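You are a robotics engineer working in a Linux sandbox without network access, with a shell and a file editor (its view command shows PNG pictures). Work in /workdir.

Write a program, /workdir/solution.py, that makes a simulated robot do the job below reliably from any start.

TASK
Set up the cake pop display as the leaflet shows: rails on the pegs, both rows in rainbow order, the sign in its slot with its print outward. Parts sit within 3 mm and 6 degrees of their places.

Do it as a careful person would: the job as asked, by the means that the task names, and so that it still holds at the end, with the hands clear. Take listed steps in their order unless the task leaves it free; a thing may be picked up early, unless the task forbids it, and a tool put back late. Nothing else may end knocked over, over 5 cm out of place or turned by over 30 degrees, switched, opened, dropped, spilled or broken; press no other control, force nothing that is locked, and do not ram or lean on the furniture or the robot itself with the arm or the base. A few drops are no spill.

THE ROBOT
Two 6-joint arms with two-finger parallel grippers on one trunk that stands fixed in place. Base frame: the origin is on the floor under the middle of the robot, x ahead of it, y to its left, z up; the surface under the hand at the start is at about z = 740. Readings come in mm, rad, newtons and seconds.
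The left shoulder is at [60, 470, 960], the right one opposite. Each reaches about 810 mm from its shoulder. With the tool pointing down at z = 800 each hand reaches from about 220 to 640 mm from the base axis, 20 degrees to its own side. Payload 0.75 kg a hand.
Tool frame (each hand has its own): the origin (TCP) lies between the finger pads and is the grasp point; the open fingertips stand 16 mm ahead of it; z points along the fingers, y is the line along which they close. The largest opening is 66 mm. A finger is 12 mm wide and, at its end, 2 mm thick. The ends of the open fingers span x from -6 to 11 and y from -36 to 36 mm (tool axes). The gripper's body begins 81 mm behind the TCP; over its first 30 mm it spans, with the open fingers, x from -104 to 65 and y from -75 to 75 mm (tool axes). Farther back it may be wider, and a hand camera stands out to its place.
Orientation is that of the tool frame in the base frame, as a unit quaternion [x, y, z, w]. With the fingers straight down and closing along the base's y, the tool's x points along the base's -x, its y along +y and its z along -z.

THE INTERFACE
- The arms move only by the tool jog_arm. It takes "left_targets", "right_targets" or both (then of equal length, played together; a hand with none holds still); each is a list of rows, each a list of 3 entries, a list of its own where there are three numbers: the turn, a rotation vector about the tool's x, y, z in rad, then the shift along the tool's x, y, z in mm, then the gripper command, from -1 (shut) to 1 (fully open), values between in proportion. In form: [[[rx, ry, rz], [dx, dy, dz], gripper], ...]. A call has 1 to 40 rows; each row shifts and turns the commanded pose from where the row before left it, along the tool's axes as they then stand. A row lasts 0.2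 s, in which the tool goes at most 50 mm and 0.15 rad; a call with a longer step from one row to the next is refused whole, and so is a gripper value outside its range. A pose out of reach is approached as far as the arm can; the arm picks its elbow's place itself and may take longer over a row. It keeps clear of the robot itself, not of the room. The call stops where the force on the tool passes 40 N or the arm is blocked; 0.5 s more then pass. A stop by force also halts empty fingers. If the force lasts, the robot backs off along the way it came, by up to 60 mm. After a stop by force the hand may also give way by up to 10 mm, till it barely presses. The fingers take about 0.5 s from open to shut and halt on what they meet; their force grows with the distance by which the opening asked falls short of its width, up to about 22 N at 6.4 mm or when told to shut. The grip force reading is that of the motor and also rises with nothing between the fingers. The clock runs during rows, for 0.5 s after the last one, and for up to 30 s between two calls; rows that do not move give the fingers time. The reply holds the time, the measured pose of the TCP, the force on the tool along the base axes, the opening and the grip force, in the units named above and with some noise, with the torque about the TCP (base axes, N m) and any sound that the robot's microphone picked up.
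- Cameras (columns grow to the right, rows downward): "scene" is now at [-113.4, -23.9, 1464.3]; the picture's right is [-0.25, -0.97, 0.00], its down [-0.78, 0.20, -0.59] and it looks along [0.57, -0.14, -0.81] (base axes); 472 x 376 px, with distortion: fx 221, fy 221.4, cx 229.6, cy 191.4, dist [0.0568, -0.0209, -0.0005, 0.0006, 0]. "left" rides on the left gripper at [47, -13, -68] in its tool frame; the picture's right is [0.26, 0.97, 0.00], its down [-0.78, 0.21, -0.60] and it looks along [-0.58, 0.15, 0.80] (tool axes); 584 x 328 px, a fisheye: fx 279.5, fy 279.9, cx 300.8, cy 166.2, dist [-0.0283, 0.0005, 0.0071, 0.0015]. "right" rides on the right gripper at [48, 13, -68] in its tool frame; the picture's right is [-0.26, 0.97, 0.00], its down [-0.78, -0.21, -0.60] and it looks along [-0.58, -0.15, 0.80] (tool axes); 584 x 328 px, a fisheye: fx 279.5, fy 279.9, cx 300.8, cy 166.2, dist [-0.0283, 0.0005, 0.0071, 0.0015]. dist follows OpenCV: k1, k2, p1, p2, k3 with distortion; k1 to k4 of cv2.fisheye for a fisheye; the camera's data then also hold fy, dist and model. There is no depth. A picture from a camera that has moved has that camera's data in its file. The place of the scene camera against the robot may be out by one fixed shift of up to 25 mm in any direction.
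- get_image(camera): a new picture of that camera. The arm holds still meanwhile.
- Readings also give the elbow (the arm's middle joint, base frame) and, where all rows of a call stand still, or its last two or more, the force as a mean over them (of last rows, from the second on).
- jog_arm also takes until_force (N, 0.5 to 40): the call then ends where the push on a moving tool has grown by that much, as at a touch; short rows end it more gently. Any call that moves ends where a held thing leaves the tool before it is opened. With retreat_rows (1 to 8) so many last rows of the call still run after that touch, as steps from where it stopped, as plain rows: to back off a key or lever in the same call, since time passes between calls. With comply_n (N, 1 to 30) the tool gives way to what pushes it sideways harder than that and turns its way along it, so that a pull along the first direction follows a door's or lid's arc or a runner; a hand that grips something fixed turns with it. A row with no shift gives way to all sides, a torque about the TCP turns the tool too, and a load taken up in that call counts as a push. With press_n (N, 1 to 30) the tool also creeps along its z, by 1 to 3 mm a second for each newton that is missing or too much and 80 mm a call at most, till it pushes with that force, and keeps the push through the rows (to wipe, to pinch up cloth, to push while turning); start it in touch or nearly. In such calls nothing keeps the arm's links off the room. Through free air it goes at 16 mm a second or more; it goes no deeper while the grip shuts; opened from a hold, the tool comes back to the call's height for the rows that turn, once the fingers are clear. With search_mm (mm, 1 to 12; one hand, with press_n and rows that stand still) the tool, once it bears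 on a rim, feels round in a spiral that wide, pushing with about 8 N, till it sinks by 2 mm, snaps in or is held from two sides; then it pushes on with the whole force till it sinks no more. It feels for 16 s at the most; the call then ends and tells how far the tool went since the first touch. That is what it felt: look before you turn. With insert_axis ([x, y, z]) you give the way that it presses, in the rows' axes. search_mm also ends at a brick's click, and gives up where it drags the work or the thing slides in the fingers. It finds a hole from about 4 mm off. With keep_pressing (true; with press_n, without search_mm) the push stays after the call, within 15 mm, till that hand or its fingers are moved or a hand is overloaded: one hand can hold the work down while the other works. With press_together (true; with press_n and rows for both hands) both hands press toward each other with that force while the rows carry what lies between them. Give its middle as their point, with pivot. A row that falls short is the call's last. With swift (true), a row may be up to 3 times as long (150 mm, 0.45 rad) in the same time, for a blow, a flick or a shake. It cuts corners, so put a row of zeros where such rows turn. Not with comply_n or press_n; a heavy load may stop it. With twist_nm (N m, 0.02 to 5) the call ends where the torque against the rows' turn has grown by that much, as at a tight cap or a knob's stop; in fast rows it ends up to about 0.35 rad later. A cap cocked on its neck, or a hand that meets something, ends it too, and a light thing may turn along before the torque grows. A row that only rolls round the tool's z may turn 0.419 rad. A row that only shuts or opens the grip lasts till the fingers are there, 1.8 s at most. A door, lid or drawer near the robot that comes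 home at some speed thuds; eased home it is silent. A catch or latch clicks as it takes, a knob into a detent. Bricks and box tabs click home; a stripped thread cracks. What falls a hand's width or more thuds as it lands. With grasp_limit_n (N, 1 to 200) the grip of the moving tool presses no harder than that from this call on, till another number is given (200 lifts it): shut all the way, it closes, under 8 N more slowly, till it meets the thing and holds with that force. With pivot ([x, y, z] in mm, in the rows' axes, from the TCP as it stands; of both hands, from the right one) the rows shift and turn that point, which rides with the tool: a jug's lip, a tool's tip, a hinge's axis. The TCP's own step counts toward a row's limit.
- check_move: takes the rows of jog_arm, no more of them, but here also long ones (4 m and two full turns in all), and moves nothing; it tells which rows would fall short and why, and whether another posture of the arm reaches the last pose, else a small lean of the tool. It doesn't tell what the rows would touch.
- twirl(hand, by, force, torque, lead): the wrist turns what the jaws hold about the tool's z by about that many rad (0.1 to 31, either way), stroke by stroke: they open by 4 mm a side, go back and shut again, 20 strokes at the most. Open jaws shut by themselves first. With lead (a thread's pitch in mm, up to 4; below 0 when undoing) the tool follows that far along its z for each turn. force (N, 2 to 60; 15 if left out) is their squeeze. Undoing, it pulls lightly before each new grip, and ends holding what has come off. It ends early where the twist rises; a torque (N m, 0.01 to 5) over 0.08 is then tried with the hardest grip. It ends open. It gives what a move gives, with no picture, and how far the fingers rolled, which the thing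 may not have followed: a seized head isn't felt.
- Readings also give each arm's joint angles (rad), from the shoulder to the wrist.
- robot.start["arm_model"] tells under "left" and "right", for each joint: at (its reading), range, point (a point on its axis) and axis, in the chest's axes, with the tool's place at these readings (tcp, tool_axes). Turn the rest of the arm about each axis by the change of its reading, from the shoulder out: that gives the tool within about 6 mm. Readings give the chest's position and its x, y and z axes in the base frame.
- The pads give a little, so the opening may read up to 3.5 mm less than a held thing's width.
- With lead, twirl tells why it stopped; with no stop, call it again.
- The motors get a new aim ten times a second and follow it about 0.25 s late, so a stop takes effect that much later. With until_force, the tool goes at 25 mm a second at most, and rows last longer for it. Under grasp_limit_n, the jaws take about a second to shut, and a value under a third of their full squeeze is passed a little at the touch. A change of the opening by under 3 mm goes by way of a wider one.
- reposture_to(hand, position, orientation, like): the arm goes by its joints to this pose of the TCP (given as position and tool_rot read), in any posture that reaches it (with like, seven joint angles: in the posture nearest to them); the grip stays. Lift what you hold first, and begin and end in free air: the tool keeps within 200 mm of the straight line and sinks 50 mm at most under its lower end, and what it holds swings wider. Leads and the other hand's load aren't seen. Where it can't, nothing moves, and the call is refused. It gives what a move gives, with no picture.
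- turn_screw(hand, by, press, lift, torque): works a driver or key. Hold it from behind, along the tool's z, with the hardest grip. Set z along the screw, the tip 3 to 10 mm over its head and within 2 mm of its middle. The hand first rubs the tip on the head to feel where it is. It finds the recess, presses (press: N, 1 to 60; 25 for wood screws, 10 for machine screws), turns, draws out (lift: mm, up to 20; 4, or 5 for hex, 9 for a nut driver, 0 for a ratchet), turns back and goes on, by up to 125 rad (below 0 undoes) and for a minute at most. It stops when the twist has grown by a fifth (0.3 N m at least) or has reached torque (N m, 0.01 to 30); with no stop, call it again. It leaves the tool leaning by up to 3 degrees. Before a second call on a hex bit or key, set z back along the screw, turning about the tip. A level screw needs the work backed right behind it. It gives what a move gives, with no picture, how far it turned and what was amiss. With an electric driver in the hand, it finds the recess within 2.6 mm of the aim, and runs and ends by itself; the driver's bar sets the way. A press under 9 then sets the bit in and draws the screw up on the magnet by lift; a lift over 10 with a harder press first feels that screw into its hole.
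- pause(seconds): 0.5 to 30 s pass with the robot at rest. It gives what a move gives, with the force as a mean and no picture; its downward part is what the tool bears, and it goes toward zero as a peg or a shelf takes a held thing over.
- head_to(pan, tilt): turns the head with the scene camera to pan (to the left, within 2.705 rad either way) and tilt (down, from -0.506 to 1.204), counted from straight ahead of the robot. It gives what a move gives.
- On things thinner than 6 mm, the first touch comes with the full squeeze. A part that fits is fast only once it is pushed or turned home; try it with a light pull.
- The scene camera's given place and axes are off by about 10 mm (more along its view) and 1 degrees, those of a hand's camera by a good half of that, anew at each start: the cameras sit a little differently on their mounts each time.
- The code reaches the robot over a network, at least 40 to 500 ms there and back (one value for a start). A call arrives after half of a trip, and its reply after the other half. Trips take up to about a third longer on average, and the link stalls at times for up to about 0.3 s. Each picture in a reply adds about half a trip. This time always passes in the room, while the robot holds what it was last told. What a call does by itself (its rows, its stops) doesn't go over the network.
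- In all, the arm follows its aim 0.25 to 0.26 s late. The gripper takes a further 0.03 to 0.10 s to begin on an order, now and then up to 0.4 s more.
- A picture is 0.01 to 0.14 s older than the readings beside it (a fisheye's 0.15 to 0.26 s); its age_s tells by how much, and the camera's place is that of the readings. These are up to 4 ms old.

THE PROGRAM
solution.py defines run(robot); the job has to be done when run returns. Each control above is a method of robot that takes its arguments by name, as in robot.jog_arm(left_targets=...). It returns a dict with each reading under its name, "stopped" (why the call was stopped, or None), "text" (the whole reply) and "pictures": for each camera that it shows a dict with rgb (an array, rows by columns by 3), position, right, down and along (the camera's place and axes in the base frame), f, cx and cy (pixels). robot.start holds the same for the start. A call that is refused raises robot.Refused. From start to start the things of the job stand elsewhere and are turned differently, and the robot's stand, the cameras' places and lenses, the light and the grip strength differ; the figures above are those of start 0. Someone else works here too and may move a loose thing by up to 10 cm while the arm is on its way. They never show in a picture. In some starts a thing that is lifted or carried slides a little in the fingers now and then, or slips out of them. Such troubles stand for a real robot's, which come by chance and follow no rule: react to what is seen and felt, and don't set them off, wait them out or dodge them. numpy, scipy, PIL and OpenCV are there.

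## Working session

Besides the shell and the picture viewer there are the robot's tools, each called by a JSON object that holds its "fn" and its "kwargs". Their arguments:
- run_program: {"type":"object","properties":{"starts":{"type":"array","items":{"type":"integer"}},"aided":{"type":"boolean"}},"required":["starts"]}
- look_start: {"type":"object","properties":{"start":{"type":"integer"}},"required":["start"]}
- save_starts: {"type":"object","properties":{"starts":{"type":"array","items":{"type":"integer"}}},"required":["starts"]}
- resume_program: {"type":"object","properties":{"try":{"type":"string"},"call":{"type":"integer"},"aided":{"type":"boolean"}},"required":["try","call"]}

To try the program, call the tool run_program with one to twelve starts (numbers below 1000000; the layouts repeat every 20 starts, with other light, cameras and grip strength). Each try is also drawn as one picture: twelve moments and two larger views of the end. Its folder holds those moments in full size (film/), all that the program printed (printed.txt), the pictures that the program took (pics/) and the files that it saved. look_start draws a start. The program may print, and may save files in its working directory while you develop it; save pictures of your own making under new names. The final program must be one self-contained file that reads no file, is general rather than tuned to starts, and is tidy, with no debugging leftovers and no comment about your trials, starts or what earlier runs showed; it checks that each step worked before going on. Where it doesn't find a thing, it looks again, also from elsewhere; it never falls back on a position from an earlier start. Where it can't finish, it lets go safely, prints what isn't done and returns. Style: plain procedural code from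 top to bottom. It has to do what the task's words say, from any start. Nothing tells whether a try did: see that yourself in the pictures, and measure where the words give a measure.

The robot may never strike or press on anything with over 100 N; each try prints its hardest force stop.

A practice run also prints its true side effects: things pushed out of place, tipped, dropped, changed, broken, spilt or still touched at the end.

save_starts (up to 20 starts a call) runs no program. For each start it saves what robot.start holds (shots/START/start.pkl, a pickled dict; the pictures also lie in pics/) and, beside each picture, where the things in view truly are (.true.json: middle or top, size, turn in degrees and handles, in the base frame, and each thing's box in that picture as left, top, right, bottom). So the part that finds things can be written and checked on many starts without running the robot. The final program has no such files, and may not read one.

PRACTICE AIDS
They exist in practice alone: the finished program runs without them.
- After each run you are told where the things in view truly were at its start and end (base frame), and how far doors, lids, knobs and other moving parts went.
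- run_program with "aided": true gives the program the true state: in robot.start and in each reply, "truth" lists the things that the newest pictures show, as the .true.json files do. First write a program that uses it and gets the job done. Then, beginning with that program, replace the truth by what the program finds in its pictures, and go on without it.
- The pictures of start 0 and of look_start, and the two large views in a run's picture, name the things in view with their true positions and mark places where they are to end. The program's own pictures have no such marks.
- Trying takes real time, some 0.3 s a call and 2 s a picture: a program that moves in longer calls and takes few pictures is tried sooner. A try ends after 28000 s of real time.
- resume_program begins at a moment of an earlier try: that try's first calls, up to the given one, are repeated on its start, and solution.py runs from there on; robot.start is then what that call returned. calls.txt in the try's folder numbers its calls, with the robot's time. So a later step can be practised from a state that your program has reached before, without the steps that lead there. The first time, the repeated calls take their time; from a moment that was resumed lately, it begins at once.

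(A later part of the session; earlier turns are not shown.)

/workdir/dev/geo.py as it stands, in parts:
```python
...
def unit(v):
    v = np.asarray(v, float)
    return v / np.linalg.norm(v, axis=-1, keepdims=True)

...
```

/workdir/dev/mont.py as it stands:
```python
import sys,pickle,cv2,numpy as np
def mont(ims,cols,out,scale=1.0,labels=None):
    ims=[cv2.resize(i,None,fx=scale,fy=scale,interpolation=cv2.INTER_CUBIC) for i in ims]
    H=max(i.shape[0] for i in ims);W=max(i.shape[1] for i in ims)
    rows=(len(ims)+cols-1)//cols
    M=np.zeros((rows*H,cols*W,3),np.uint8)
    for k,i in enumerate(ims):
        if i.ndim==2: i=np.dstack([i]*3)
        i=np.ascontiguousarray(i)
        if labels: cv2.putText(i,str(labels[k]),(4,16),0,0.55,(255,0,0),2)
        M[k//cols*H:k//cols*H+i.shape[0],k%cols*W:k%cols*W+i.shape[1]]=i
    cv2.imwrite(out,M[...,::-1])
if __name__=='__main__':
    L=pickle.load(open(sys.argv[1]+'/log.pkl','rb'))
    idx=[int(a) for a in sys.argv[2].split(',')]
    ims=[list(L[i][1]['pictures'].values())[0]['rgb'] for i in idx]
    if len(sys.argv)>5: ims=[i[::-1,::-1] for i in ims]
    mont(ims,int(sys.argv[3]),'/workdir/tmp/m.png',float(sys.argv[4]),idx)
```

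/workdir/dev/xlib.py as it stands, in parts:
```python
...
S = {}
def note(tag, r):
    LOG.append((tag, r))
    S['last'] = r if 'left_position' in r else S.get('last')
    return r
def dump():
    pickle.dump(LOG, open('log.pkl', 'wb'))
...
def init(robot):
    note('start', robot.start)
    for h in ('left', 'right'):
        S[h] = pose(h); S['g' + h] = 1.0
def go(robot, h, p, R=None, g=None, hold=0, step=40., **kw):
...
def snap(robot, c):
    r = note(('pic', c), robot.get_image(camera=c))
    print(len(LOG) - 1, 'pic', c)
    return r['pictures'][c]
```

View /workdir/tmp/m1.png

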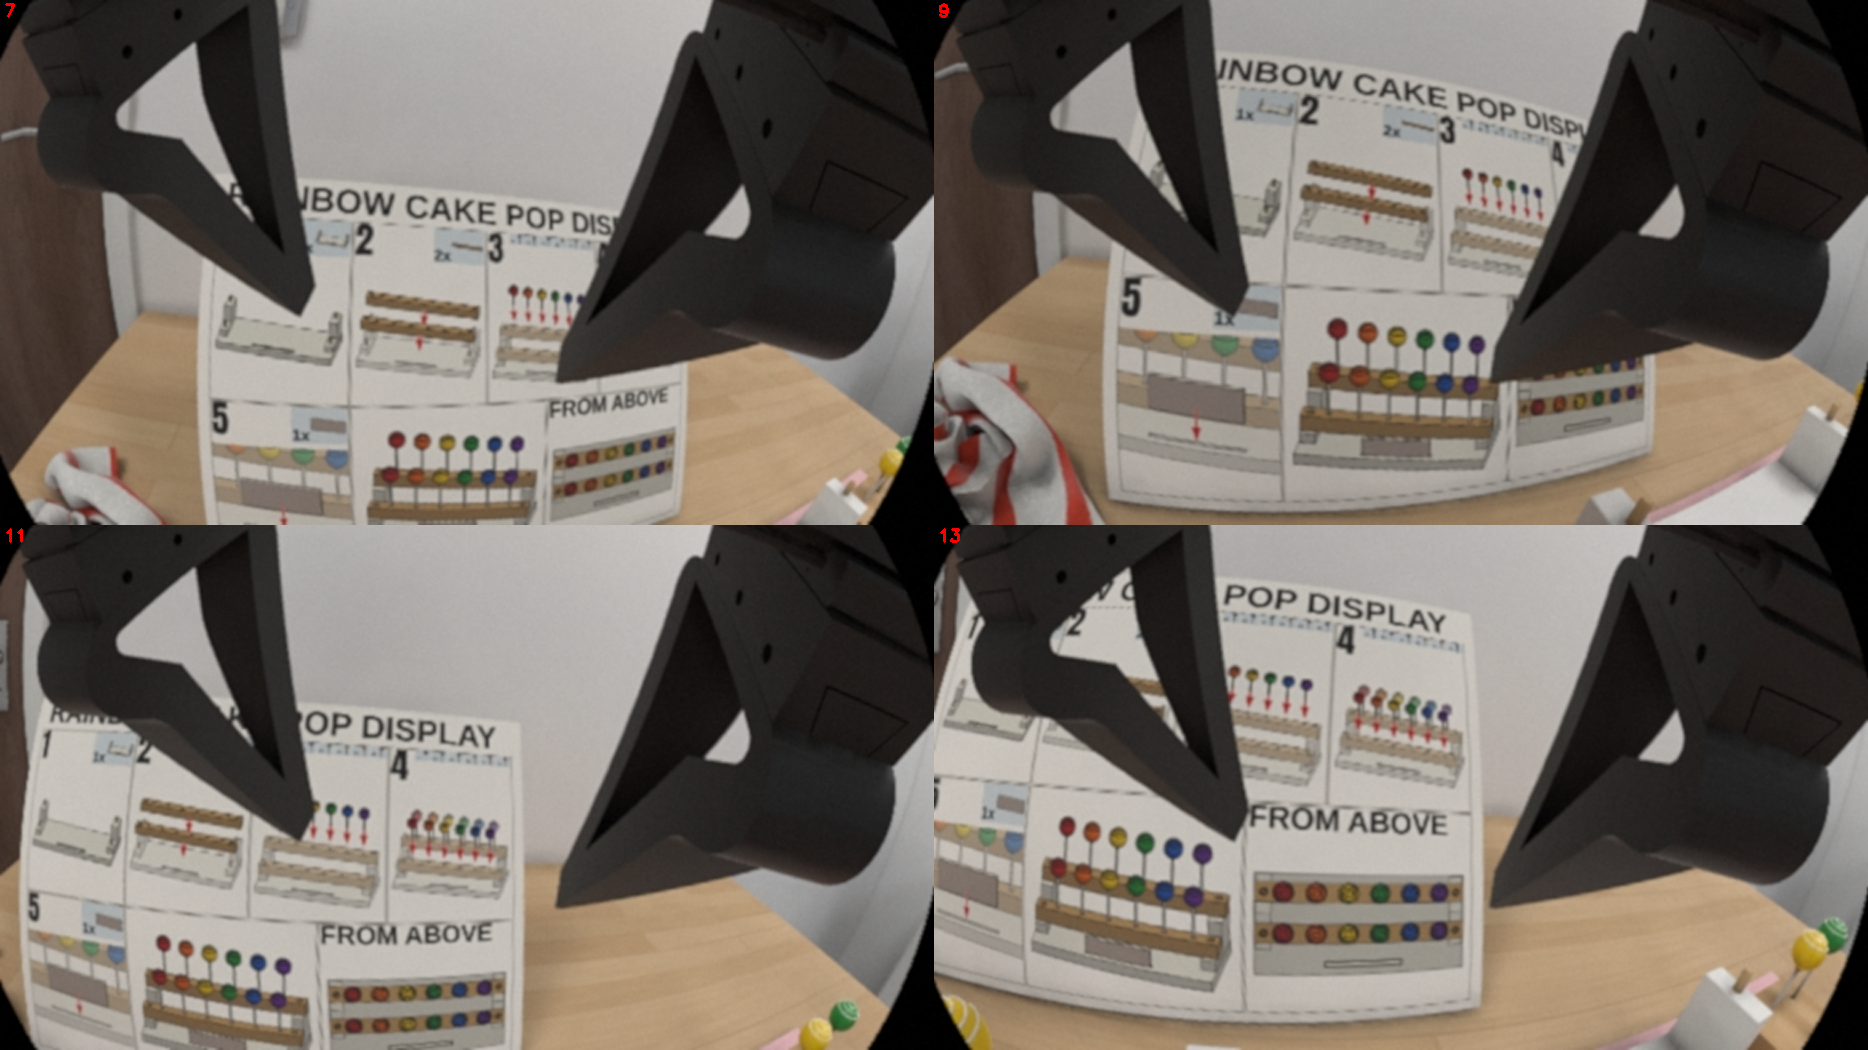

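View /workdir/tmp/m.png

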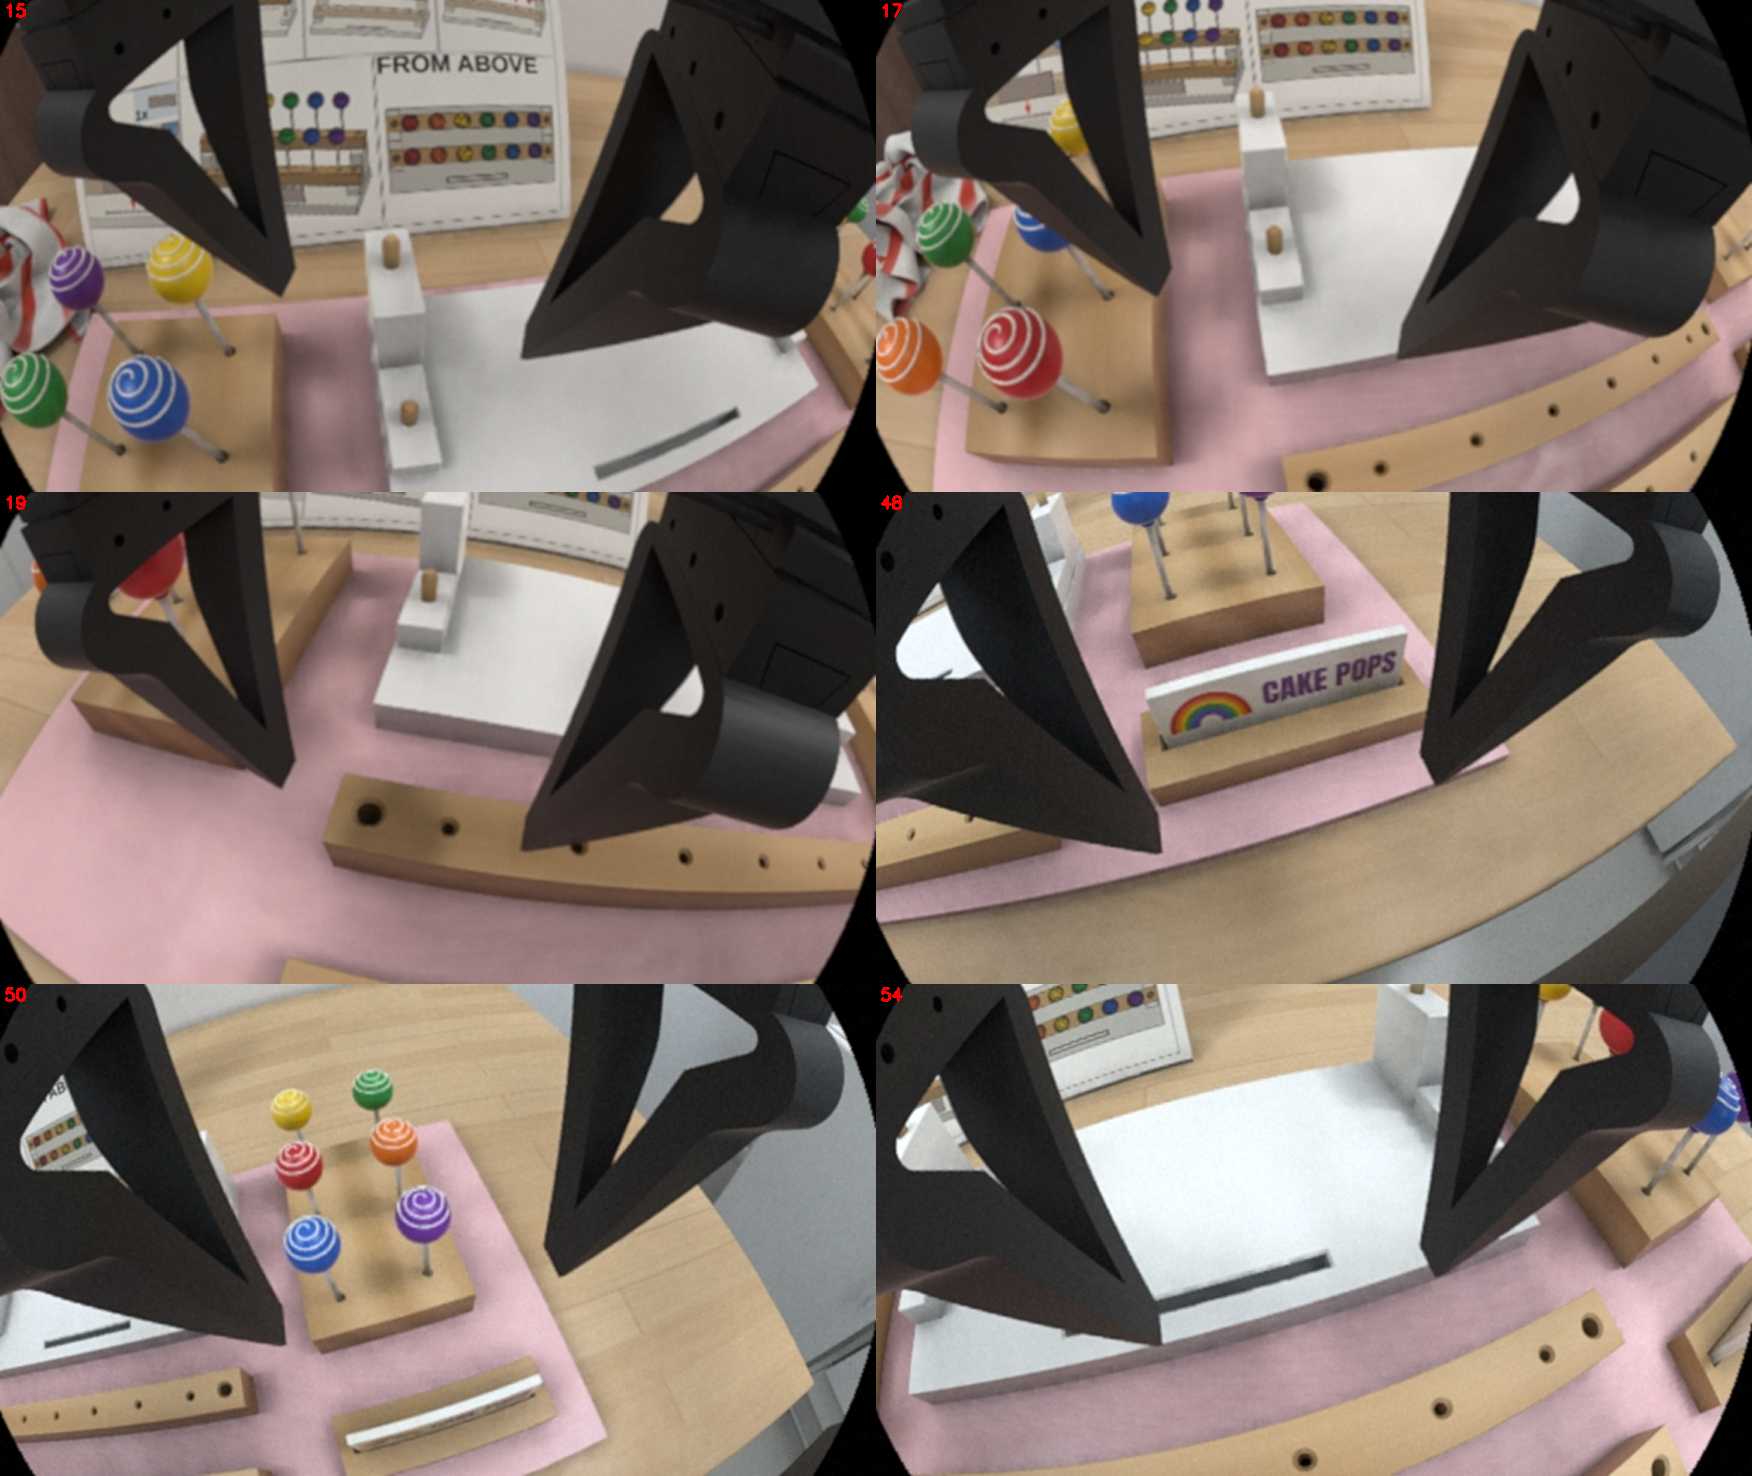

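```bash
cd /workdir && cat > dev/kin.py <<'E'
JOINTS = [0, 1, 3, 4, 5, 6]
def fk(model, q, chest=(0, 0, 960.)):
    R = np.eye(3); t = np.zeros(3); axes = []; pts = []
    for k, j in enumerate(JOINTS):
        a = unit(model['axis'][j]); p = np.array(model['point'][j], float)
        axes.append(R @ a); pts.append(R @ p + t + chest)
        Q = Rot.from_rotvec(a * (q[k] - model['at'][j])).as_matrix()
        t = t + R @ (p - Q @ p); R = R @ Q
    u, _, vt = np.linalg.svd(np.array(model['tool_axes']).T)
    return R @ u @ vt, R @ np.array(model['tcp']) + t + chest, np.array(axes), np.array(pts)
def ik(model, R, p, q):
    q = np.array(q, float)
    for _ in range(60):
        Rq, pq, ax, pts = fk(model, q)
        e = np.r_[p - pq, 200 * Rot.from_matrix(R @ Rq.T).as_rotvec()]
        if np.abs(e).max() < 1e-3: break
        J = np.vstack([np.cross(ax, pq - pts).T, 200 * ax.T])
        d = np.linalg.solve(J.T @ J + 4 * np.eye(6), J.T @ e)
        q += d * min(1, 0.3 / np.abs(d).max())
    return q, np.abs(e).max()
E
cat > dev/all.py <<'E'
import sys,pickle,json,os,time
for f in ('geo','kin'): exec(open(f'/workdir/dev/{f}.py').read())
from mont import mont
np.set_printoptions(precision=2,suppress=True,linewidth=200)
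def load(run): 
    import glob
    return pickle.load(open(glob.glob(f'/workdir/runs/{run:03d}_*')[0]+'/log.pkl','rb'))
DOWN = np.diag([-1., 1, -1])
def rz(d): return Rot.from_euler('z', d, degrees=True).as_matrix()
def ry(d): return Rot.from_euler('y', d, degrees=True).as_matrix()
def rx(d): return Rot.from_euler('x', d, degrees=True).as_matrix()
E
cd dev; python3 - <<'E'
from all import *
np.set_printoptions(precision=1)
L=load(3)
M=L[0][1]['arm_model']
for i,(tag,r) in enumerate(L):
    if tag[0]=='go':
        h=tag[1]; q=np.array(r[h+'_joint angles'])[JOINTS]
        R,p,_,_=fk(M[h],q)
        qc,_=ik(M[h],tag[2],tag[3],q)
        print(i,h[0],'fkerr',p-r[h+'_position'],'qc',qc*1000,'q-qc',(q-qc)*1000)
E
```

```text
1 l fkerr [-0.1 -0.1  0.2] qc [ 634.7 -405.9 2007.9    0.4 1540.2  633.9] q-qc [ 6.3  2.9 -0.9 -0.4 -9.2 10.1]
2 l fkerr [-0.2 -0.1  0.2] qc [ 634.7 -405.9 2007.9    0.4 1540.2  633.9] q-qc [ 4.3 -2.1  6.1  1.6 -9.2  3.1]
3 l fkerr [-0.1 -0.2  0.3] qc [ 634.7 -405.9 2007.9    0.4 1540.2  633.9] q-qc [ 4.3 -2.1  6.1  1.6 -9.2  3.1]
4 r fkerr [-0.1  0.  -0.1] qc [ 257.1 -540.9 2105.4    0.2 1577.8  256.5] q-qc [11.9  1.9 -2.4 -0.2 -8.8 14.5]
6 l fkerr [-0.   0.  -0.4] qc [ 494.7  236.1 1515.8 -117.5  788.1  201.8] q-qc [ -4.7 -13.1  20.2  14.5  -3.1  -7.8]
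8 l fkerr [ 0.  -0.1 -0.6] qc [ 494.7  343.7 1707.7 -177.   491.7  275.1] q-qc [ -4.7 -11.7   4.3  25.   -1.7 -18.1]
10 l fkerr [-0.3 -0.6  0. ] qc [ 783.3  636.   875.7 -276.7 1081.   495.2] q-qc [  0.7 -23.   35.3   7.7 -13.    0.8]
12 l fkerr [-0.3 -0.5  0.4] qc [ 783.3  677.8 1137.5 -345.6  791.6  610.3] q-qc [ 0.7 -7.8 -8.5  8.6  6.4 -3.3]
14 l fkerr [-0.5 -0.   0.1] qc [ 759.2  645.3 1151.2  -74.5 1186.5  431.7] q-qc [ 3.8 17.7  5.8  1.5  0.5  4.3]
16 l fkerr [-0.1 -0.1  0.1] qc [ 827.6  597.4 1294.9    0.3 1250.   477.6] q-qc [-0.6 20.6 -2.9 -3.3 -7.  -4.6]
18 l fkerr [-0.6  0.  -0.3] qc [ 931.2  647.3 1461.2    0.7 1033.6  930. ] q-qc [ -4.2 -12.3  -5.2  -0.7   8.4  -3. ]
20 l fkerr [-0.4  0.2 -0.2] qc [ 931.2  475.3 1262.1    0.6 1404.7  930.3] q-qc [ 0.8 16.7 18.9 -0.6 -9.7  4.7]
22 l fkerr [-0.3  0.1 -0.4] qc [ 929.6  477.5 1258.5    0.6 1406.1  928.6] q-qc [ 2.4 14.5 12.5 -0.6 -5.1  6.4]
23 l fkerr [-0.2 -0.1 -0.3] qc [ 927.9  479.7 1254.9    0.6 1407.5  927. ] q-qc [ 4.1 12.3  5.1 -0.6 -0.5  8. ]
24 l fkerr [ 0.1 -0.1  0.7] qc [ 926.3  482.  1251.2    0.6 1409.   925.4] q-qc [ 2.7  8.   6.8 -0.6 -2.   6.6]
25 l fkerr [-0.2 -0.3  0.8] qc [ 924.6  484.2 1247.5    0.6 1410.4  923.7] q-qc [ 2.4  5.8  7.5 -0.6 -2.4  6.3]
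26 l fkerr [-0.2 -0.6  0.5] qc [ 923.   486.4 1243.8    0.6 1411.9  922.1] q-qc [ 4.   3.6  2.2 -0.6  0.1  6.9]
27 l fkerr [-0.  -0.1  0.5] qc [ 921.4  488.7 1240.1    0.6 1413.3  920.5] q-qc [ 3.6  1.3  5.9 -0.6 -1.3  8.5]
28 l fkerr [-0.1 -0.   0.3] qc [ 920.1  485.7 1245.     0.6 1411.4  919.2] q-qc [ 2.9  4.3  1.  -0.6  0.6  7.8]
29 l fkerr [-0.2 -0.1  0.2] qc [ 918.9  482.8 1249.9    0.6 1409.5  918. ] q-qc [ 3.1  7.2 -3.9 -0.6  2.5  7. ]
30 l fkerr [-0.2 -0.2  0.2] qc [ 917.7  479.8 1254.7    0.6 1407.6  916.7] q-qc [ 4.3 10.2 -8.7 -0.6  4.4  8.3]
31 l fkerr [-0.2 -0.1 -0.1] qc [ 916.4  476.9 1259.5    0.6 1405.7  915.5] q-qc [  3.6  13.1 -11.5  -0.6   6.3   7.5]
32 l fkerr [ 0.1 -0.3  0.5] qc [ 915.2  474.  1264.3    0.6 1403.8  914.2] q-qc [ 2.8 16.  -4.3 -0.6  3.2  5.8]
33 l fkerr [-0.2  0.   0. ] qc [ 913.9  471.1 1269.1    0.6 1402.   913. ] q-qc [ 4.1 18.9 -7.1 -0.6  5.   7. ]
34 l fkerr [-0.2 -0.1 -0.1] qc [ 915.2  474.  1264.3    0.6 1403.8  914.2] q-qc [ 2.8 16.  -2.3 -0.6  3.2  5.8]
35 l fkerr [-0.2 -0.1  0.3] qc [ 916.4  476.9 1259.5    0.6 1405.7  915.5] q-qc [ 1.6 12.1  2.5 -0.6  1.3  4.5]
36 l fkerr [-0.1 -0.3  0.5] qc [ 917.7  479.8 1254.7    0.6 1407.6  916.7] q-qc [ 0.3  9.2  2.3 -0.6  0.4  3.3]
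37 l fkerr [-0.2 -0.1  0.1] qc [ 918.9  482.8 1249.9    0.6 1409.5  918. ] q-qc [-0.9  6.2  7.1 -0.6 -1.5  2. ]
38 l fkerr [-0.3 -0.1  0.5] qc [ 920.1  485.7 1245.     0.6 1411.4  919.2] q-qc [-0.1  3.3 -1.  -0.6  2.6  2.8]
39 l fkerr [-0.3 -0.4 -0.1] qc [ 921.4  488.7 1240.1    0.6 1413.3  920.5] q-qc [-1.4  0.3 -3.1 -0.6  1.7  1.5]
40 l fkerr [-0.1 -0.2 -0.2] qc [ 921.4  489.3 1242.5    0.6 1410.4  920.5] q-qc [-1.4 -0.3 -5.5 -0.6  4.6  2.5]
41 l fkerr [ 0.  -0.3  0.1] qc [ 921.4  489.9 1244.8    0.6 1407.4  920.5] q-qc [-1.4 -0.9 -8.8 -0.6  7.6  2.5]
42 l fkerr [-0.  -0.   0.3] qc [ 921.4  490.5 1247.2    0.6 1404.4  920.5] q-qc [ -1.4  -1.5 -10.2  -0.6   7.6   2.5]
43 l fkerr [-0.  -0.1 -0.1] qc [ 921.4  491.1 1249.5    0.6 1401.4  920.5] q-qc [ -1.4  -1.1 -12.5  -0.6   8.6   2.5]
44 l fkerr [ 0.  -0.1 -0.1] qc [ 921.4  491.8 1251.8    0.6 1398.5  920.5] q-qc [-1.4 -1.8 -7.8 -0.6  6.5  2.5]
45 l fkerr [ 0.4 -0.4  0.1] qc [ 921.4  492.4 1254.2    0.6 1395.5  920.5] q-qc [ -1.4  -2.4 -10.2  -0.6   5.5   2.5]
46 l fkerr [-0.1  0.   0. ] qc [ 634.7 -405.9 2007.9    0.4 1540.2  633.9] q-qc [  2.3   2.9   4.1   1.6 -16.2   7.1]
47 r fkerr [ 0.1  0.2 -0.1] qc [ 694.4  -47.7 2506.8    0.9  683.1  693.1] q-qc [ -5.4   2.7 -26.8  -3.9   9.9   1.9]
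49 r fkerr [0.3 0.3 0.1] qc [ 506.9  -92.2 2054.6    0.4 1179.8  506.1] q-qc [ 1.1  6.2  6.4 -3.4 -1.8  3.9]
51 r fkerr [ 0.1 -0.4 -0.8] qc [ 857.5  487.1 1242.8    0.6 1412.1  856.8] q-qc [ 4.5  1.9  0.2 -5.6  2.9  5.2]
53 r fkerr [0.  0.3 0.1] qc [ 840.7  689.4 1307.3    0.7 1145.4  839.8] q-qc [  4.3   5.6 -21.3  -5.7  16.6   8.2]
55 r fkerr [-0.5 -0.  -0.1] qc [ 857.5  487.1 1242.8    0.6 1412.1  856.8] q-qc [ 1.5 20.9 14.2 -5.6 -4.1  2.2]
```

```bash
cd /workdir/dev && cat >> xlib.py <<'E'
def aim(az, el, roll=0):
    return rz(az) @ ry(el - 90) @ DOWN @ rz(roll)
def qread(h): return np.array(S['last'][h + '_joint angles'])[JOINTS]
def qcmd(robot, h): return ik(robot.start['arm_model'][h], *S[h], qread(h))[0]
def goq(robot, h, qs, tag='q', **kw):
    rows = []
    R0, p0 = S[h]
    for q in qs:
        R, p = fk(robot.start['arm_model'][h], q)[:2]
        rows.append([list(map(float, Rot.from_matrix(R0.T @ R).as_rotvec())), list(map(float, R0.T @ (p - p0))), S['g' + h]])
        R0, p0 = R, p
    r = note((tag, h, R, p, np.array(qs)), robot.jog_arm(**{h + '_targets': rows}, **kw))
    S[h] = (R, p)
    return r
E
cat > x2.py <<'E'
def run(robot):
    try:
        init(robot)
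        go(robot, 'left', [250, 330, 1050], DOWN)
        h = 'right'
        go(robot, h, [500, -30, 950], aim(45, 45), hold=2)
        q0 = qcmd(robot, h)
        for i in range(4): goq(robot, h, [q0], 'hold')
        for i in range(2): note(('pause', h, S[h][0], S[h][1], np.array([q0])), robot.pause(seconds=3))
        goq(robot, h, [q0] * 15, 'hold15')
        st = np.array([1, -3, 4, 3, 3, 3]) * 1e-3
        k = 0
        for i in range(44):
            k += 1 if i < 18 else -1
            goq(robot, h, [q0 + k * st], 'stair')
        rng = np.random.default_rng(0)
        w = np.array([6, -20, 30, 20, 18, 15]) * 1e-3
        for amp, half, n in [(1.5, 1, 16), (2.5, 1, 16), (1.5, 2, 10), (2.5, 2, 10), (1.5, 1, 36)]:
            for rep in range(4):
                q1 = q0 + rng.normal(size=6) * 0.03
                goq(robot, h, [(q0 + q1) / 2, q1, q1], 'plain')
                qs = []
                for j in range(n): qs += [q1 + w * amp * (1 - j / n) * (-1) ** j] * half
                goq(robot, h, qs + [q1], 'dith%s_%s_%s' % (amp, half, n), swift=True)
    finally:
        dump()
E
cat geo.py kin.py xlib.py x2.py > ../solution.py
```

```text
(no output)
```

{"fn": "run_program", "kwargs": {"starts": [1], "aided": true}}

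```text
start 1: the program crashed; ended at 72 s after 60 calls; force stops 0; side effects: none; picture: runs/004_start1/film.png
truly, at the start (base frame, mm): stepped display stand middle [489.0, -30.0, 794.0], turned -90.0 degrees; wooden rail middle [363.0, -30.0, 761.0], turned -90.0 degrees; wooden rail middle [295.0, -30.0, 761.0], turned -90.0 degrees; red cake pop middle [408.0, 201.0, 806.0], turned -90.0 degrees; orange cake pop middle [408.0, 263.0, 806.0], turned -90.0 degrees; yellow cake pop middle [528.0, 202.0, 806.0], turned -90.0 degrees; green cake pop middle [468.0, 261.0, 806.0], turned -90.0 degrees; blue cake pop middle [468.0, 201.0, 806.0], turned -90.0 degrees; purple cake pop middle [528.0, 261.0, 806.0], turned -90.0 degrees; red cake pop middle [468.0, -261.0, 805.0], turned -90.0 degrees; orange cake pop middle [468.0, -321.0, 805.0], turned -90.0 degrees; yellow cake pop middle [528.0, -261.0, 805.0], turned -90.0 degrees; green cake pop middle [528.0, -320.0, 805.0], turned -90.0 degrees; blue cake pop middle [408.0, -261.0, 805.0], turned -90.0 degrees; purple cake pop middle [408.0, -321.0, 805.0], turned -90.0 degrees; name sign middle [311.0, -302.0, 774.0], turned -90.0 degrees
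truly, at the end (base frame, mm): stepped display stand middle [489.0, -30.0, 794.0], turned -90.0 degrees; wooden rail middle [363.0, -30.0, 761.0], turned -90.0 degrees; wooden rail middle [295.0, -30.0, 761.0], turned -90.0 degrees; red cake pop middle [408.0, 201.0, 806.0], turned -90.0 degrees; orange cake pop middle [408.0, 263.0, 806.0], turned -90.0 degrees; yellow cake pop middle [528.0, 203.0, 806.0], turned -90.0 degrees; green cake pop middle [468.0, 260.0, 806.0], turned -90.0 degrees; blue cake pop middle [468.0, 200.0, 806.0], turned -90.0 degrees; purple cake pop middle [528.0, 260.0, 806.0], turned -90.0 degrees; red cake pop middle [468.0, -260.0, 805.0], turned -90.0 degrees; orange cake pop middle [468.0, -320.0, 805.0], turned -90.0 degrees; yellow cake pop middle [528.0, -261.0, 805.0], turned -90.0 degrees; green cake pop middle [528.0, -320.0, 805.0], turned -90.0 degrees; blue cake pop middle [408.0, -260.0, 805.0], turned -90.0 degrees; purple cake pop middle [408.0, -320.0, 805.0], turned -90.0 degrees; name sign middle [311.0, -302.0, 774.0], turned -90.0 degrees
1 left t 2.4 cmd [ 250.  330. 1050.] err [ 1.8 -1.3  0.2] rot [-0.3 -0.2  0. ] F [3.9, -3.5, 2.3] gap 66.0 None []
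2 right t 5.2 cmd [500. -30. 950.] err [-3.8 -1.5 -0.1] rot [-0.4  0.3 -0.1] F [-5.5, -5.7, 0.4] gap 66.0 None []
Traceback (most recent call last):
  File "solution.py", line 150, in run
    goq(robot, h, [(q0 + q1) / 2, q1, q1], 'plain')
    ~~~^^^^^^^^^^^^^^^^^^^^^^^^^^^^^^^^^^^^^^^^^^^^
  File "solution.py", line 127, in goq
    r = note((tag, h, R, p, np.array(qs)), robot.jog_arm(**{h + '_targets': rows}, **kw))
                                           ~~~~~~~~~~~~~^^^^^^^^^^^^^^^^^^^^^^^^^^^^^^^^
Refused: row 1 steps farther than a row can; nothing moved
```

```bash
cd /workdir/dev; python3 - <<'E'
from all import *
np.set_printoptions(precision=1)
L=load(4)
M=L[0][1]['arm_model']
q0=None
for i,(tag,r) in enumerate(L):
    if len(tag)==5 and tag!='start':
        h=tag[1]; q=np.array(r[h+'_joint angles'])[JOINTS]
        qc=tag[4][-1]
        if q0 is None:q0=qc
        if tag[0]=='plain': continue
        print(tag[0],r['t'],'q',((q-q0)*1000).round().astype(int) if tag[0][0]!='d' else '','e',((q-qc)*1000).round().astype(int),r[h+'_position']-tag[3],r['stopped'] or '')
E
```

```text
hold 6.1 q [  6 -10  11 -12   7  14] e [  6 -10  11 -12   7  14] [-3.7 -1.5 -0. ] 
hold 6.9 q [  6  -8  11 -12   7  14] e [  6  -8  11 -12   7  14] [-3.5 -1.4  0.1] 
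hold 7.7 q [  6  -8  11 -12   7  14] e [  6  -8  11 -12   7  14] [-3.4 -1.3  0.2] 
hold 8.6 q [  4  -8  10 -12   7  14] e [  4  -8  10 -12   7  14] [-3.3 -1.2  0.3] 
pause 12.2 q [  4  -8   8 -12   5  14] e [  4  -8   8 -12   5  14] [-3.3 -0.9  0.5] 
pause 15.8 q [  4  -7   8 -10   5  14] e [  4  -7   8 -10   5  14] [-3.  -0.7  0.5] 
hold15 19.4 q [  4  -7   6 -10   5  14] e [  4  -7   6 -10   5  14] [-2.5 -0.5  0.5] 
stair 20.3 q [ 4 -7  6 -2  8  9] e [ 3 -4  2 -5  5  6] [-1.7  0.2  0.3] 
stair 21.1 q [ 4 -7  6  7  8  3] e [ 2 -1 -2  1  2 -3] [-0.6  1.1  0.4] 
stair 21.9 q [ 4 -7 11  0  8 17] e [ 1  2 -1 -9 -1  8] [ 0.5  0.2 -1.1] 
stair 22.7 q [ 4 -7 13  3  8 17] e [ 0  5 -3 -9 -4  5] [ 1.4  0.1 -2. ] 
stair 23.6 q [ 4 -7 18  7 12 17] e [-1  8 -2 -8 -3  2] [ 1.5 -0.5 -4.5] 
stair 24.4 q [ 4 -7 22 21 14 16] e [-2 11 -2  3 -4 -2] [ 1.5 -0.3 -5.8] 
stair 25.3 q [ 6 -7 27 12 15 24] e [-1 14 -1 -9 -6  3] [ 1.4 -0.5 -7.9] 
stair 26.1 q [ 6 -7 29 24 26 21] e [-2 17 -3  0  2 -3] [ 0.9 -0.7 -9.4] 
stair 27.0 q [ 7 -7 29 24 29 21] e [-2 20 -7 -3  2 -6] [  2.   -0.8 -10. ] 
stair 27.8 q [ 7 -8 36 30 29 24] e [-3 22 -4  0 -1 -6] [  1.7  -0.6 -11.7] 
stair 28.6 q [ 7 -8 36 33 40 26] e [-4 25 -8  0  7 -7] [  2.   -1.  -12.7] 
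stair 29.4 q [  9 -14  38  38  41  28] e [ -3  22 -10   2   5  -8] [  2.2  -0.1 -10.6] 
stair 30.3 q [ 11 -19  50  45  41  30] e [-2 20 -2  6  2 -9] [  1.1  -0.9 -11.5] 
stair 31.1 q [ 13 -21  53  38  41  38] e [-1 21 -3 -4 -1 -4] [  1.6  -0.8 -11.1] 
stair 32.1 q [ 13 -24  60  47  41  40] e [-2 21  0  2 -4 -5] [  1.4  -1.1 -11.6] 
stair 32.9 q [ 14 -26  60  47  45  49] e [-2 22 -4 -1 -3  1] [  1.8  -0.5 -11.6] 
stair 33.8 q [ 14 -29  64  49  50  52] e [-3 22 -4 -2 -1  1] [  1.7  -0.8 -11.2] 
stair 34.6 q [ 16 -33  67  49  57  56] e [-2 21 -5 -5  3  2] [  2.   -1.1 -10.8] 
stair 35.5 q [ 16 -35  67  52  55  45] e [-1 16 -1  1  4 -6] [  0.1  -1.2 -10.7] 
stair 36.3 q [ 16 -35  67  58  52  38] e [  0  13   3  10   4 -10] [ -1.6  -1.1 -10.3] 
stair 37.2 q [ 16 -35  67  44  52  45] e [ 1 10  7 -1  7  0] [ -2.5  -2.3 -10.2] 
stair 38.0 q [ 16 -35  66  42  47  45] e [ 2  7 10  0  5  3] [-3.1 -2.  -8.9] 
stair 38.8 q [ 16 -35  57  31  47  47] e [ 3  4  5 -8  8  8] [-2.5 -1.3 -5.5] 
stair 39.6 q [ 16 -35  55  30  47  45] e [ 4  1  7 -6 11  9] [-3.6 -1.5 -4.8] 
stair 40.5 q [ 14 -35  52  23  40  44] e [  3  -2   8 -10   7  11] [-2.9 -1.2 -2.9] 
stair 41.3 q [ 14 -35  50  24  36  38] e [ 4 -5 10 -6  6  8] [-3.4 -1.6 -2.1] 
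stair 42.1 q [ 13 -35  46  24  33  37] e [ 4 -8 10 -3  6 10] [-3.9 -0.8 -0.1] 
stair 43.0 q [ 13 -31  39  19  33  33] e [ 5 -7  7 -5  9  9] [-3.4 -0.8 -0.1] 
stair 43.8 q [ 13 -28  34  12  31  33] e [ 6 -7  6 -9 10 12] [-3.6 -0.8 -0.1] 
stair 44.6 q [ 11 -26  34  14  19  26] e [ 5 -8 10 -4  1  8] [-3.2 -0.4  1.2] 
stair 45.4 q [  7 -22  27  19  19  14] e [ 2 -7  7  4  4 -1] [-2.7 -0.8  0.6] 
stair 46.3 q [  7 -19  24  10  14  14] e [ 3 -7  8 -2  2  2] [-2.7 -0.4  1.2] 
stair 47.1 q [  7 -19  22  12  14  14] e [  4 -10  10   3   5   5] [-3.8 -0.8  0.7] 
stair 47.9 q [  6 -15  18   7  12  14] e [ 4 -9 10  1  6  8] [-3.6 -0.5  0.7] 
stair 48.8 q [  6 -10  10   2  10  14] e [ 5 -7  6 -1  7 11] [-3.3  0.   1. ] 
stair 49.6 q [  2  -8  10  10   5 -12] e [  2  -8  10  10   5 -12] [-3.3 -0.9  0.3] 
stair 50.4 q [  2  -5   4   3   5 -12] e [ 3 -8  8  6  8 -9] [-3.6 -0.6 -0.2] 
stair 51.2 q [  0   0  -3   3   5 -12] e [ 2 -6  5  9 11 -6] [-3.8  0.  -0.1] 
stair 52.1 q [  0   2  -6   0   3 -14] e [ 3 -7  6  9 12 -5] [-3.7 -0.4 -0.2] 
stair 52.9 q [ -1   7 -15  -3   1 -16] e [ 3 -5  1  9 13 -4] [-3.2  0.2  0.7] 
stair 53.7 q [ -1   9 -16  -9  -6 -17] e [ 4 -6  4  6  9 -2] [-3.3 -0.1  0. ] 
stair 54.5 q [ -3  11 -16 -14  -9 -17] e [ 3 -7  8  4  9  1] [-3.7 -0.6 -0. ] 
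stair 55.4 q [ -3  16 -25 -19 -13 -17] e [ 4 -5  3  2  8  4] [-3.   0.2  0.1] 
stair 56.2 q [ -3  18 -27 -26 -16 -17] e [ 5 -6  5 -2  8  7] [-3.5  0.1 -0.3] 
dith1.5_1_16 61.5 q  e [ 2  6  3  6  2 -8] [-1.6  0.1 -4.7] 
dith1.5_1_16 66.7 q  e [-1  6 -1  3  3 -6] [-0.4 -0.2 -3.2] 
dith1.5_1_16 72.0 q  e [ 0  7  0  3  7 -4] [-0.6 -1.  -5.5] 
```

```bash
cd /workdir/dev && cat > x3.py <<'E'
def run(robot):
    import time
    t0 = time.time()
    try:
        init(robot)
        go(robot, 'left', [320, 150, 1000], aim(-95, 38), hold=2)
        go(robot, 'right', [330, -40, 950], aim(0, 90), hold=2); snap(robot, 'left')
        go(robot, 'right', [330, -40, 950], aim(90, 90), hold=2); snap(robot, 'left')
        go(robot, 'right', [330, -40, 950], aim(90, 90), g=-0.8, hold=2); snap(robot, 'left'); snap(robot, 'right')
        go(robot, 'right', [330, -40, 950], aim(-90, 90), hold=2); snap(robot, 'left')
        go(robot, 'right', [250, -420, 1050], DOWN, g=1)
        go(robot, 'left', [250, 330, 1050], DOWN)
        snap(robot, 'scene')
        for p, az, el in [((430, 250, 950), -30, 70), ((400, 0, 1000), -50, 70), ((478, -30, 930), -55, 55), ((500, 110, 900), -40, 60), ((420, 70, 830), -20, 70), ((400, 70, 960), -20, 70)]:
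            go(robot, 'left', p, aim(az, el), hold=1); snap(robot, 'left')
        go(robot, 'left', [250, 330, 1050], DOWN)
        for p, az, el in [((430, -300, 950), 20, 75), ((400, -60, 1000), 40, 70), ((520, -60, 930), 45, 55), ((510, -170, 900), 30, 75), ((430, -100, 930), 45, 90), ((420, -50, 840), 45, 90), ((340, -40, 860), 0, 90)]:
            go(robot, 'right', p, aim(az, el), hold=1); snap(robot, 'right')
    finally:
        dump()
        print('real', time.time() - t0, time.ctime())
E
sed -i "s/^    print(len(LOG) - 1, h, 't'.*/    pass/; s/^    print(len(LOG) - 1, 'pic', c)/    pass/" xlib.py
cat geo.py kin.py xlib.py x3.py > ../solution.py
```

```text
(no output)
```

{"fn": "run_program", "kwargs": {"starts": [1,5,7,9], "aided": true}}

```text
start 1: the program ran to its end; ended at 53 s after 40 calls; force stops 0; side effects: none; picture: runs/005_start1/film.png
truly, at the start (base frame, mm): stepped display stand middle [489.0, -30.0, 794.0], turned -90.0 degrees; wooden rail middle [363.0, -30.0, 761.0], turned -90.0 degrees; wooden rail middle [295.0, -30.0, 761.0], turned -90.0 degrees; red cake pop middle [408.0, 201.0, 806.0], turned -90.0 degrees; orange cake pop middle [408.0, 263.0, 806.0], turned -90.0 degrees; yellow cake pop middle [528.0, 202.0, 806.0], turned -90.0 degrees; green cake pop middle [468.0, 261.0, 806.0], turned -90.0 degrees; blue cake pop middle [468.0, 201.0, 806.0], turned -90.0 degrees; purple cake pop middle [528.0, 261.0, 806.0], turned -90.0 degrees; red cake pop middle [468.0, -261.0, 805.0], turned -90.0 degrees; orange cake pop middle [468.0, -321.0, 805.0], turned -90.0 degrees; yellow cake pop middle [528.0, -261.0, 805.0], turned -90.0 degrees; green cake pop middle [528.0, -320.0, 805.0],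 turned -90.0 degrees; blue cake pop middle [408.0, -261.0, 805.0], turned -90.0 degrees; purple cake pop middle [408.0, -321.0, 805.0], turned -90.0 degrees; name sign middle [311.0, -302.0, 774.0], turned -90.0 degrees
truly, at the end (base frame, mm): stepped display stand middle [489.0, -30.0, 794.0], turned -90.0 degrees; wooden rail middle [363.0, -30.0, 761.0], turned -90.0 degrees; wooden rail middle [295.0, -30.0, 761.0], turned -90.0 degrees; red cake pop middle [408.0, 201.0, 806.0], turned -90.0 degrees; orange cake pop middle [408.0, 263.0, 806.0], turned -90.0 degrees; yellow cake pop middle [528.0, 203.0, 806.0], turned -90.0 degrees; green cake pop middle [468.0, 260.0, 806.0], turned -90.0 degrees; blue cake pop middle [468.0, 200.0, 806.0], turned -90.0 degrees; purple cake pop middle [528.0, 260.0, 806.0], turned -90.0 degrees; red cake pop middle [468.0, -260.0, 805.0], turned -90.0 degrees; orange cake pop middle [468.0, -320.0, 805.0], turned -90.0 degrees; blue cake pop middle [408.0, -260.0, 805.0], turned -90.0 degrees; purple cake pop middle [408.0, -320.0, 805.0], turned -90.0 degrees; name sign middle [311.0, -302.0, 774.0], turned -90.0 degrees; pink backdrop board middle [421.0, -30.0, 744.0], turned -90.0 degrees; sign rest middle [311.0, -302.0, 756.0], turned -90.0 degrees
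real 193.83809304237366 Wed Dec 23 03:48:47 2026

start 5: the program ran to its end; ended at 51 s after 40 calls; force stops 0; side effects: none; picture: runs/005_start5/film.png
truly, at the start (base frame, mm): stepped display stand middle [489.0, -30.0, 794.0], turned -90.0 degrees; wooden rail middle [363.0, -30.0, 761.0], turned -90.0 degrees; wooden rail middle [295.0, -30.0, 761.0], turned -90.0 degrees; red cake pop middle [408.0, 201.0, 806.0], turned -90.0 degrees; orange cake pop middle [408.0, 263.0, 806.0], turned -90.0 degrees; yellow cake pop middle [528.0, 202.0, 806.0], turned -90.0 degrees; green cake pop middle [468.0, 260.0, 806.0], turned -90.0 degrees; blue cake pop middle [468.0, 200.0, 806.0], turned -90.0 degrees; purple cake pop middle [528.0, 260.0, 806.0], turned -90.0 degrees; red cake pop middle [468.0, -261.0, 805.0], turned -90.0 degrees; orange cake pop middle [468.0, -321.0, 805.0], turned -90.0 degrees; yellow cake pop middle [528.0, -261.0, 805.0], turned -90.0 degrees; green cake pop middle [528.0, -321.0, 805.0], turned -90.0 degrees; blue cake pop middle [408.0, -261.0, 805.0], turned -90.0 degrees; purple cake pop middle [408.0, -321.0, 805.0], turned -90.0 degrees; name sign middle [311.0, -302.0, 774.0], turned -90.0 degrees
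truly, at the end (base frame, mm): stepped display stand middle [466.0, 10.0, 795.0], turned -91.0 degrees; wooden rail middle [363.0, -30.0, 761.0], turned -90.0 degrees; wooden rail middle [295.0, -30.0, 761.0], turned -90.0 degrees; red cake pop middle [408.0, 200.0, 806.0], turned -90.0 degrees; orange cake pop middle [408.0, 264.0, 806.0], turned -90.0 degrees; yellow cake pop middle [528.0, 203.0, 806.0], turned -90.0 degrees; green cake pop middle [468.0, 260.0, 806.0], turned -90.0 degrees; blue cake pop middle [468.0, 200.0, 806.0], turned -90.0 degrees; purple cake pop middle [528.0, 260.0, 806.0], turned -90.0 degrees; red cake pop middle [468.0, -260.0, 805.0], turned -90.0 degrees; orange cake pop middle [468.0, -320.0, 805.0], turned -90.0 degrees; yellow cake pop middle [528.0, -260.0, 806.0], turned -90.0 degrees; green cake pop middle [528.0, -320.0, 805.0], turned -90.0 degrees; blue cake pop middle [408.0, -260.0, 805.0], turned -90.0 degrees; purple cake pop middle [408.0, -320.0, 805.0], turned -90.0 degrees; name sign middle [311.0, -302.0, 774.0], turned -90.0 degrees
real 221.98212552070618 Wed Dec 23 03:49:16 2026

start 7: the program ran to its end; ended at 50 s after 40 calls; force stops 0; side effects: none; picture: runs/005_start7/film.png
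truly, at the start (base frame, mm): stepped display stand middle [489.0, -30.0, 794.0], turned -90.0 degrees; wooden rail middle [363.0, -30.0, 761.0], turned -90.0 degrees; wooden rail middle [295.0, -30.0, 761.0], turned -90.0 degrees; red cake pop middle [408.0, 201.0, 806.0], turned -90.0 degrees; orange cake pop middle [408.0, 263.0, 806.0], turned -90.0 degrees; yellow cake pop middle [528.0, 202.0, 806.0], turned -90.0 degrees; green cake pop middle [468.0, 261.0, 806.0], turned -90.0 degrees; blue cake pop middle [468.0, 201.0, 806.0], turned -90.0 degrees; purple cake pop middle [528.0, 261.0, 806.0], turned -90.0 degrees; red cake pop middle [468.0, -261.0, 805.0], turned -90.0 degrees; orange cake pop middle [468.0, -321.0, 805.0], turned -90.0 degrees; yellow cake pop middle [528.0, -261.0, 805.0], turned -90.0 degrees; green cake pop middle [528.0, -320.0, 805.0], turned -90.0 degrees; blue cake pop middle [408.0, -261.0, 805.0], turned -90.0 degrees; purple cake pop middle [408.0, -321.0, 805.0], turned -90.0 degrees; name sign middle [311.0, -302.0, 774.0], turned -90.0 degrees
truly, at the end (base frame, mm): stepped display stand middle [489.0, -30.0, 794.0], turned -90.0 degrees; wooden rail middle [363.0, -30.0, 761.0], turned -90.0 degrees; wooden rail middle [295.0, -30.0, 761.0], turned -90.0 degrees; red cake pop middle [408.0, 200.0, 806.0], turned -89.0 degrees; orange cake pop middle [408.0, 263.0, 806.0], turned -90.0 degrees; yellow cake pop middle [528.0, 203.0, 806.0], turned -90.0 degrees; green cake pop middle [468.0, 260.0, 806.0], turned -90.0 degrees; blue cake pop middle [468.0, 200.0, 806.0], turned -90.0 degrees; purple cake pop middle [528.0, 260.0, 806.0], turned -90.0 degrees; red cake pop middle [468.0, -260.0, 805.0], turned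 -90.0 degrees; orange cake pop middle [468.0, -320.0, 805.0], turned -90.0 degrees; green cake pop middle [528.0, -320.0, 805.0], turned -90.0 degrees; blue cake pop middle [408.0, -260.0, 805.0], turned -90.0 degrees; purple cake pop middle [409.0, -320.0, 805.0], turned -90.0 degrees; name sign middle [311.0, -302.0, 774.0], turned -90.0 degrees; pink backdrop board middle [421.0, -30.0, 744.0], turned -90.0 degrees
real 282.34154772758484 Wed Dec 23 03:50:16 2026

start 9: the program ran to its end; ended at 54 s after 40 calls; force stops 0; side effects: none; picture: runs/005_start9/film.png
truly, at the start (base frame, mm): stepped display stand middle [489.0, -30.0, 794.0], turned -90.0 degrees; wooden rail middle [363.0, -30.0, 761.0], turned -90.0 degrees; wooden rail middle [295.0, -30.0, 761.0], turned -90.0 degrees; red cake pop middle [408.0, 201.0, 806.0], turned -90.0 degrees; orange cake pop middle [408.0, 263.0, 806.0], turned -90.0 degrees; yellow cake pop middle [528.0, 202.0, 806.0], turned -90.0 degrees; green cake pop middle [468.0, 260.0, 806.0], turned -90.0 degrees; blue cake pop middle [468.0, 200.0, 806.0], turned -90.0 degrees; purple cake pop middle [528.0, 260.0, 806.0], turned -90.0 degrees; red cake pop middle [468.0, -261.0, 805.0], turned -90.0 degrees; orange cake pop middle [468.0, -321.0, 805.0], turned -90.0 degrees; yellow cake pop middle [528.0, -261.0, 805.0], turned -90.0 degrees; green cake pop middle [528.0, -321.0, 805.0], turned -90.0 degrees; blue cake pop middle [408.0, -261.0, 805.0], turned -90.0 degrees; purple cake pop middle [408.0, -321.0, 805.0], turned -90.0 degrees; name sign middle [311.0, -302.0, 774.0], turned -90.0 degrees
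truly, at the end (base frame, mm): stepped display stand middle [489.0, -30.0, 794.0], turned -90.0 degrees; wooden rail middle [363.0, -30.0, 761.0], turned -90.0 degrees; wooden rail middle [295.0, -30.0, 761.0], turned -90.0 degrees; red cake pop middle [408.0, 200.0, 806.0], turned -89.0 degrees; orange cake pop middle [408.0, 263.0, 806.0], turned -91.0 degrees; yellow cake pop middle [528.0, 203.0, 806.0], turned -90.0 degrees; green cake pop middle [468.0, 260.0, 806.0], turned -90.0 degrees; blue cake pop middle [468.0, 200.0, 806.0], turned -90.0 degrees; purple cake pop middle [529.0, 260.0, 806.0], turned -90.0 degrees; red cake pop middle [468.0, -260.0, 805.0], turned -90.0 degrees; orange cake pop middle [468.0, -320.0, 805.0], turned -90.0 degrees; yellow cake pop middle [528.0, -261.0, 805.0], turned -91.0 degrees; green cake pop middle [528.0, -320.0, 805.0], turned -90.0 degrees; blue cake pop middle [408.0, -260.0, 805.0], turned -90.0 degrees; purple cake pop middle [408.0, -320.0, 805.0], turned -90.0 degrees; name sign middle [311.0, -302.0, 774.0], turned -90.0 degrees
real 303.34880924224854 Wed Dec 23 03:50:34 2026
```

```bash
ls /workdir/runs
```

```text
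002_start1
003_start0
004_start1
005_start1
005_start5
005_start7
005_start9
```

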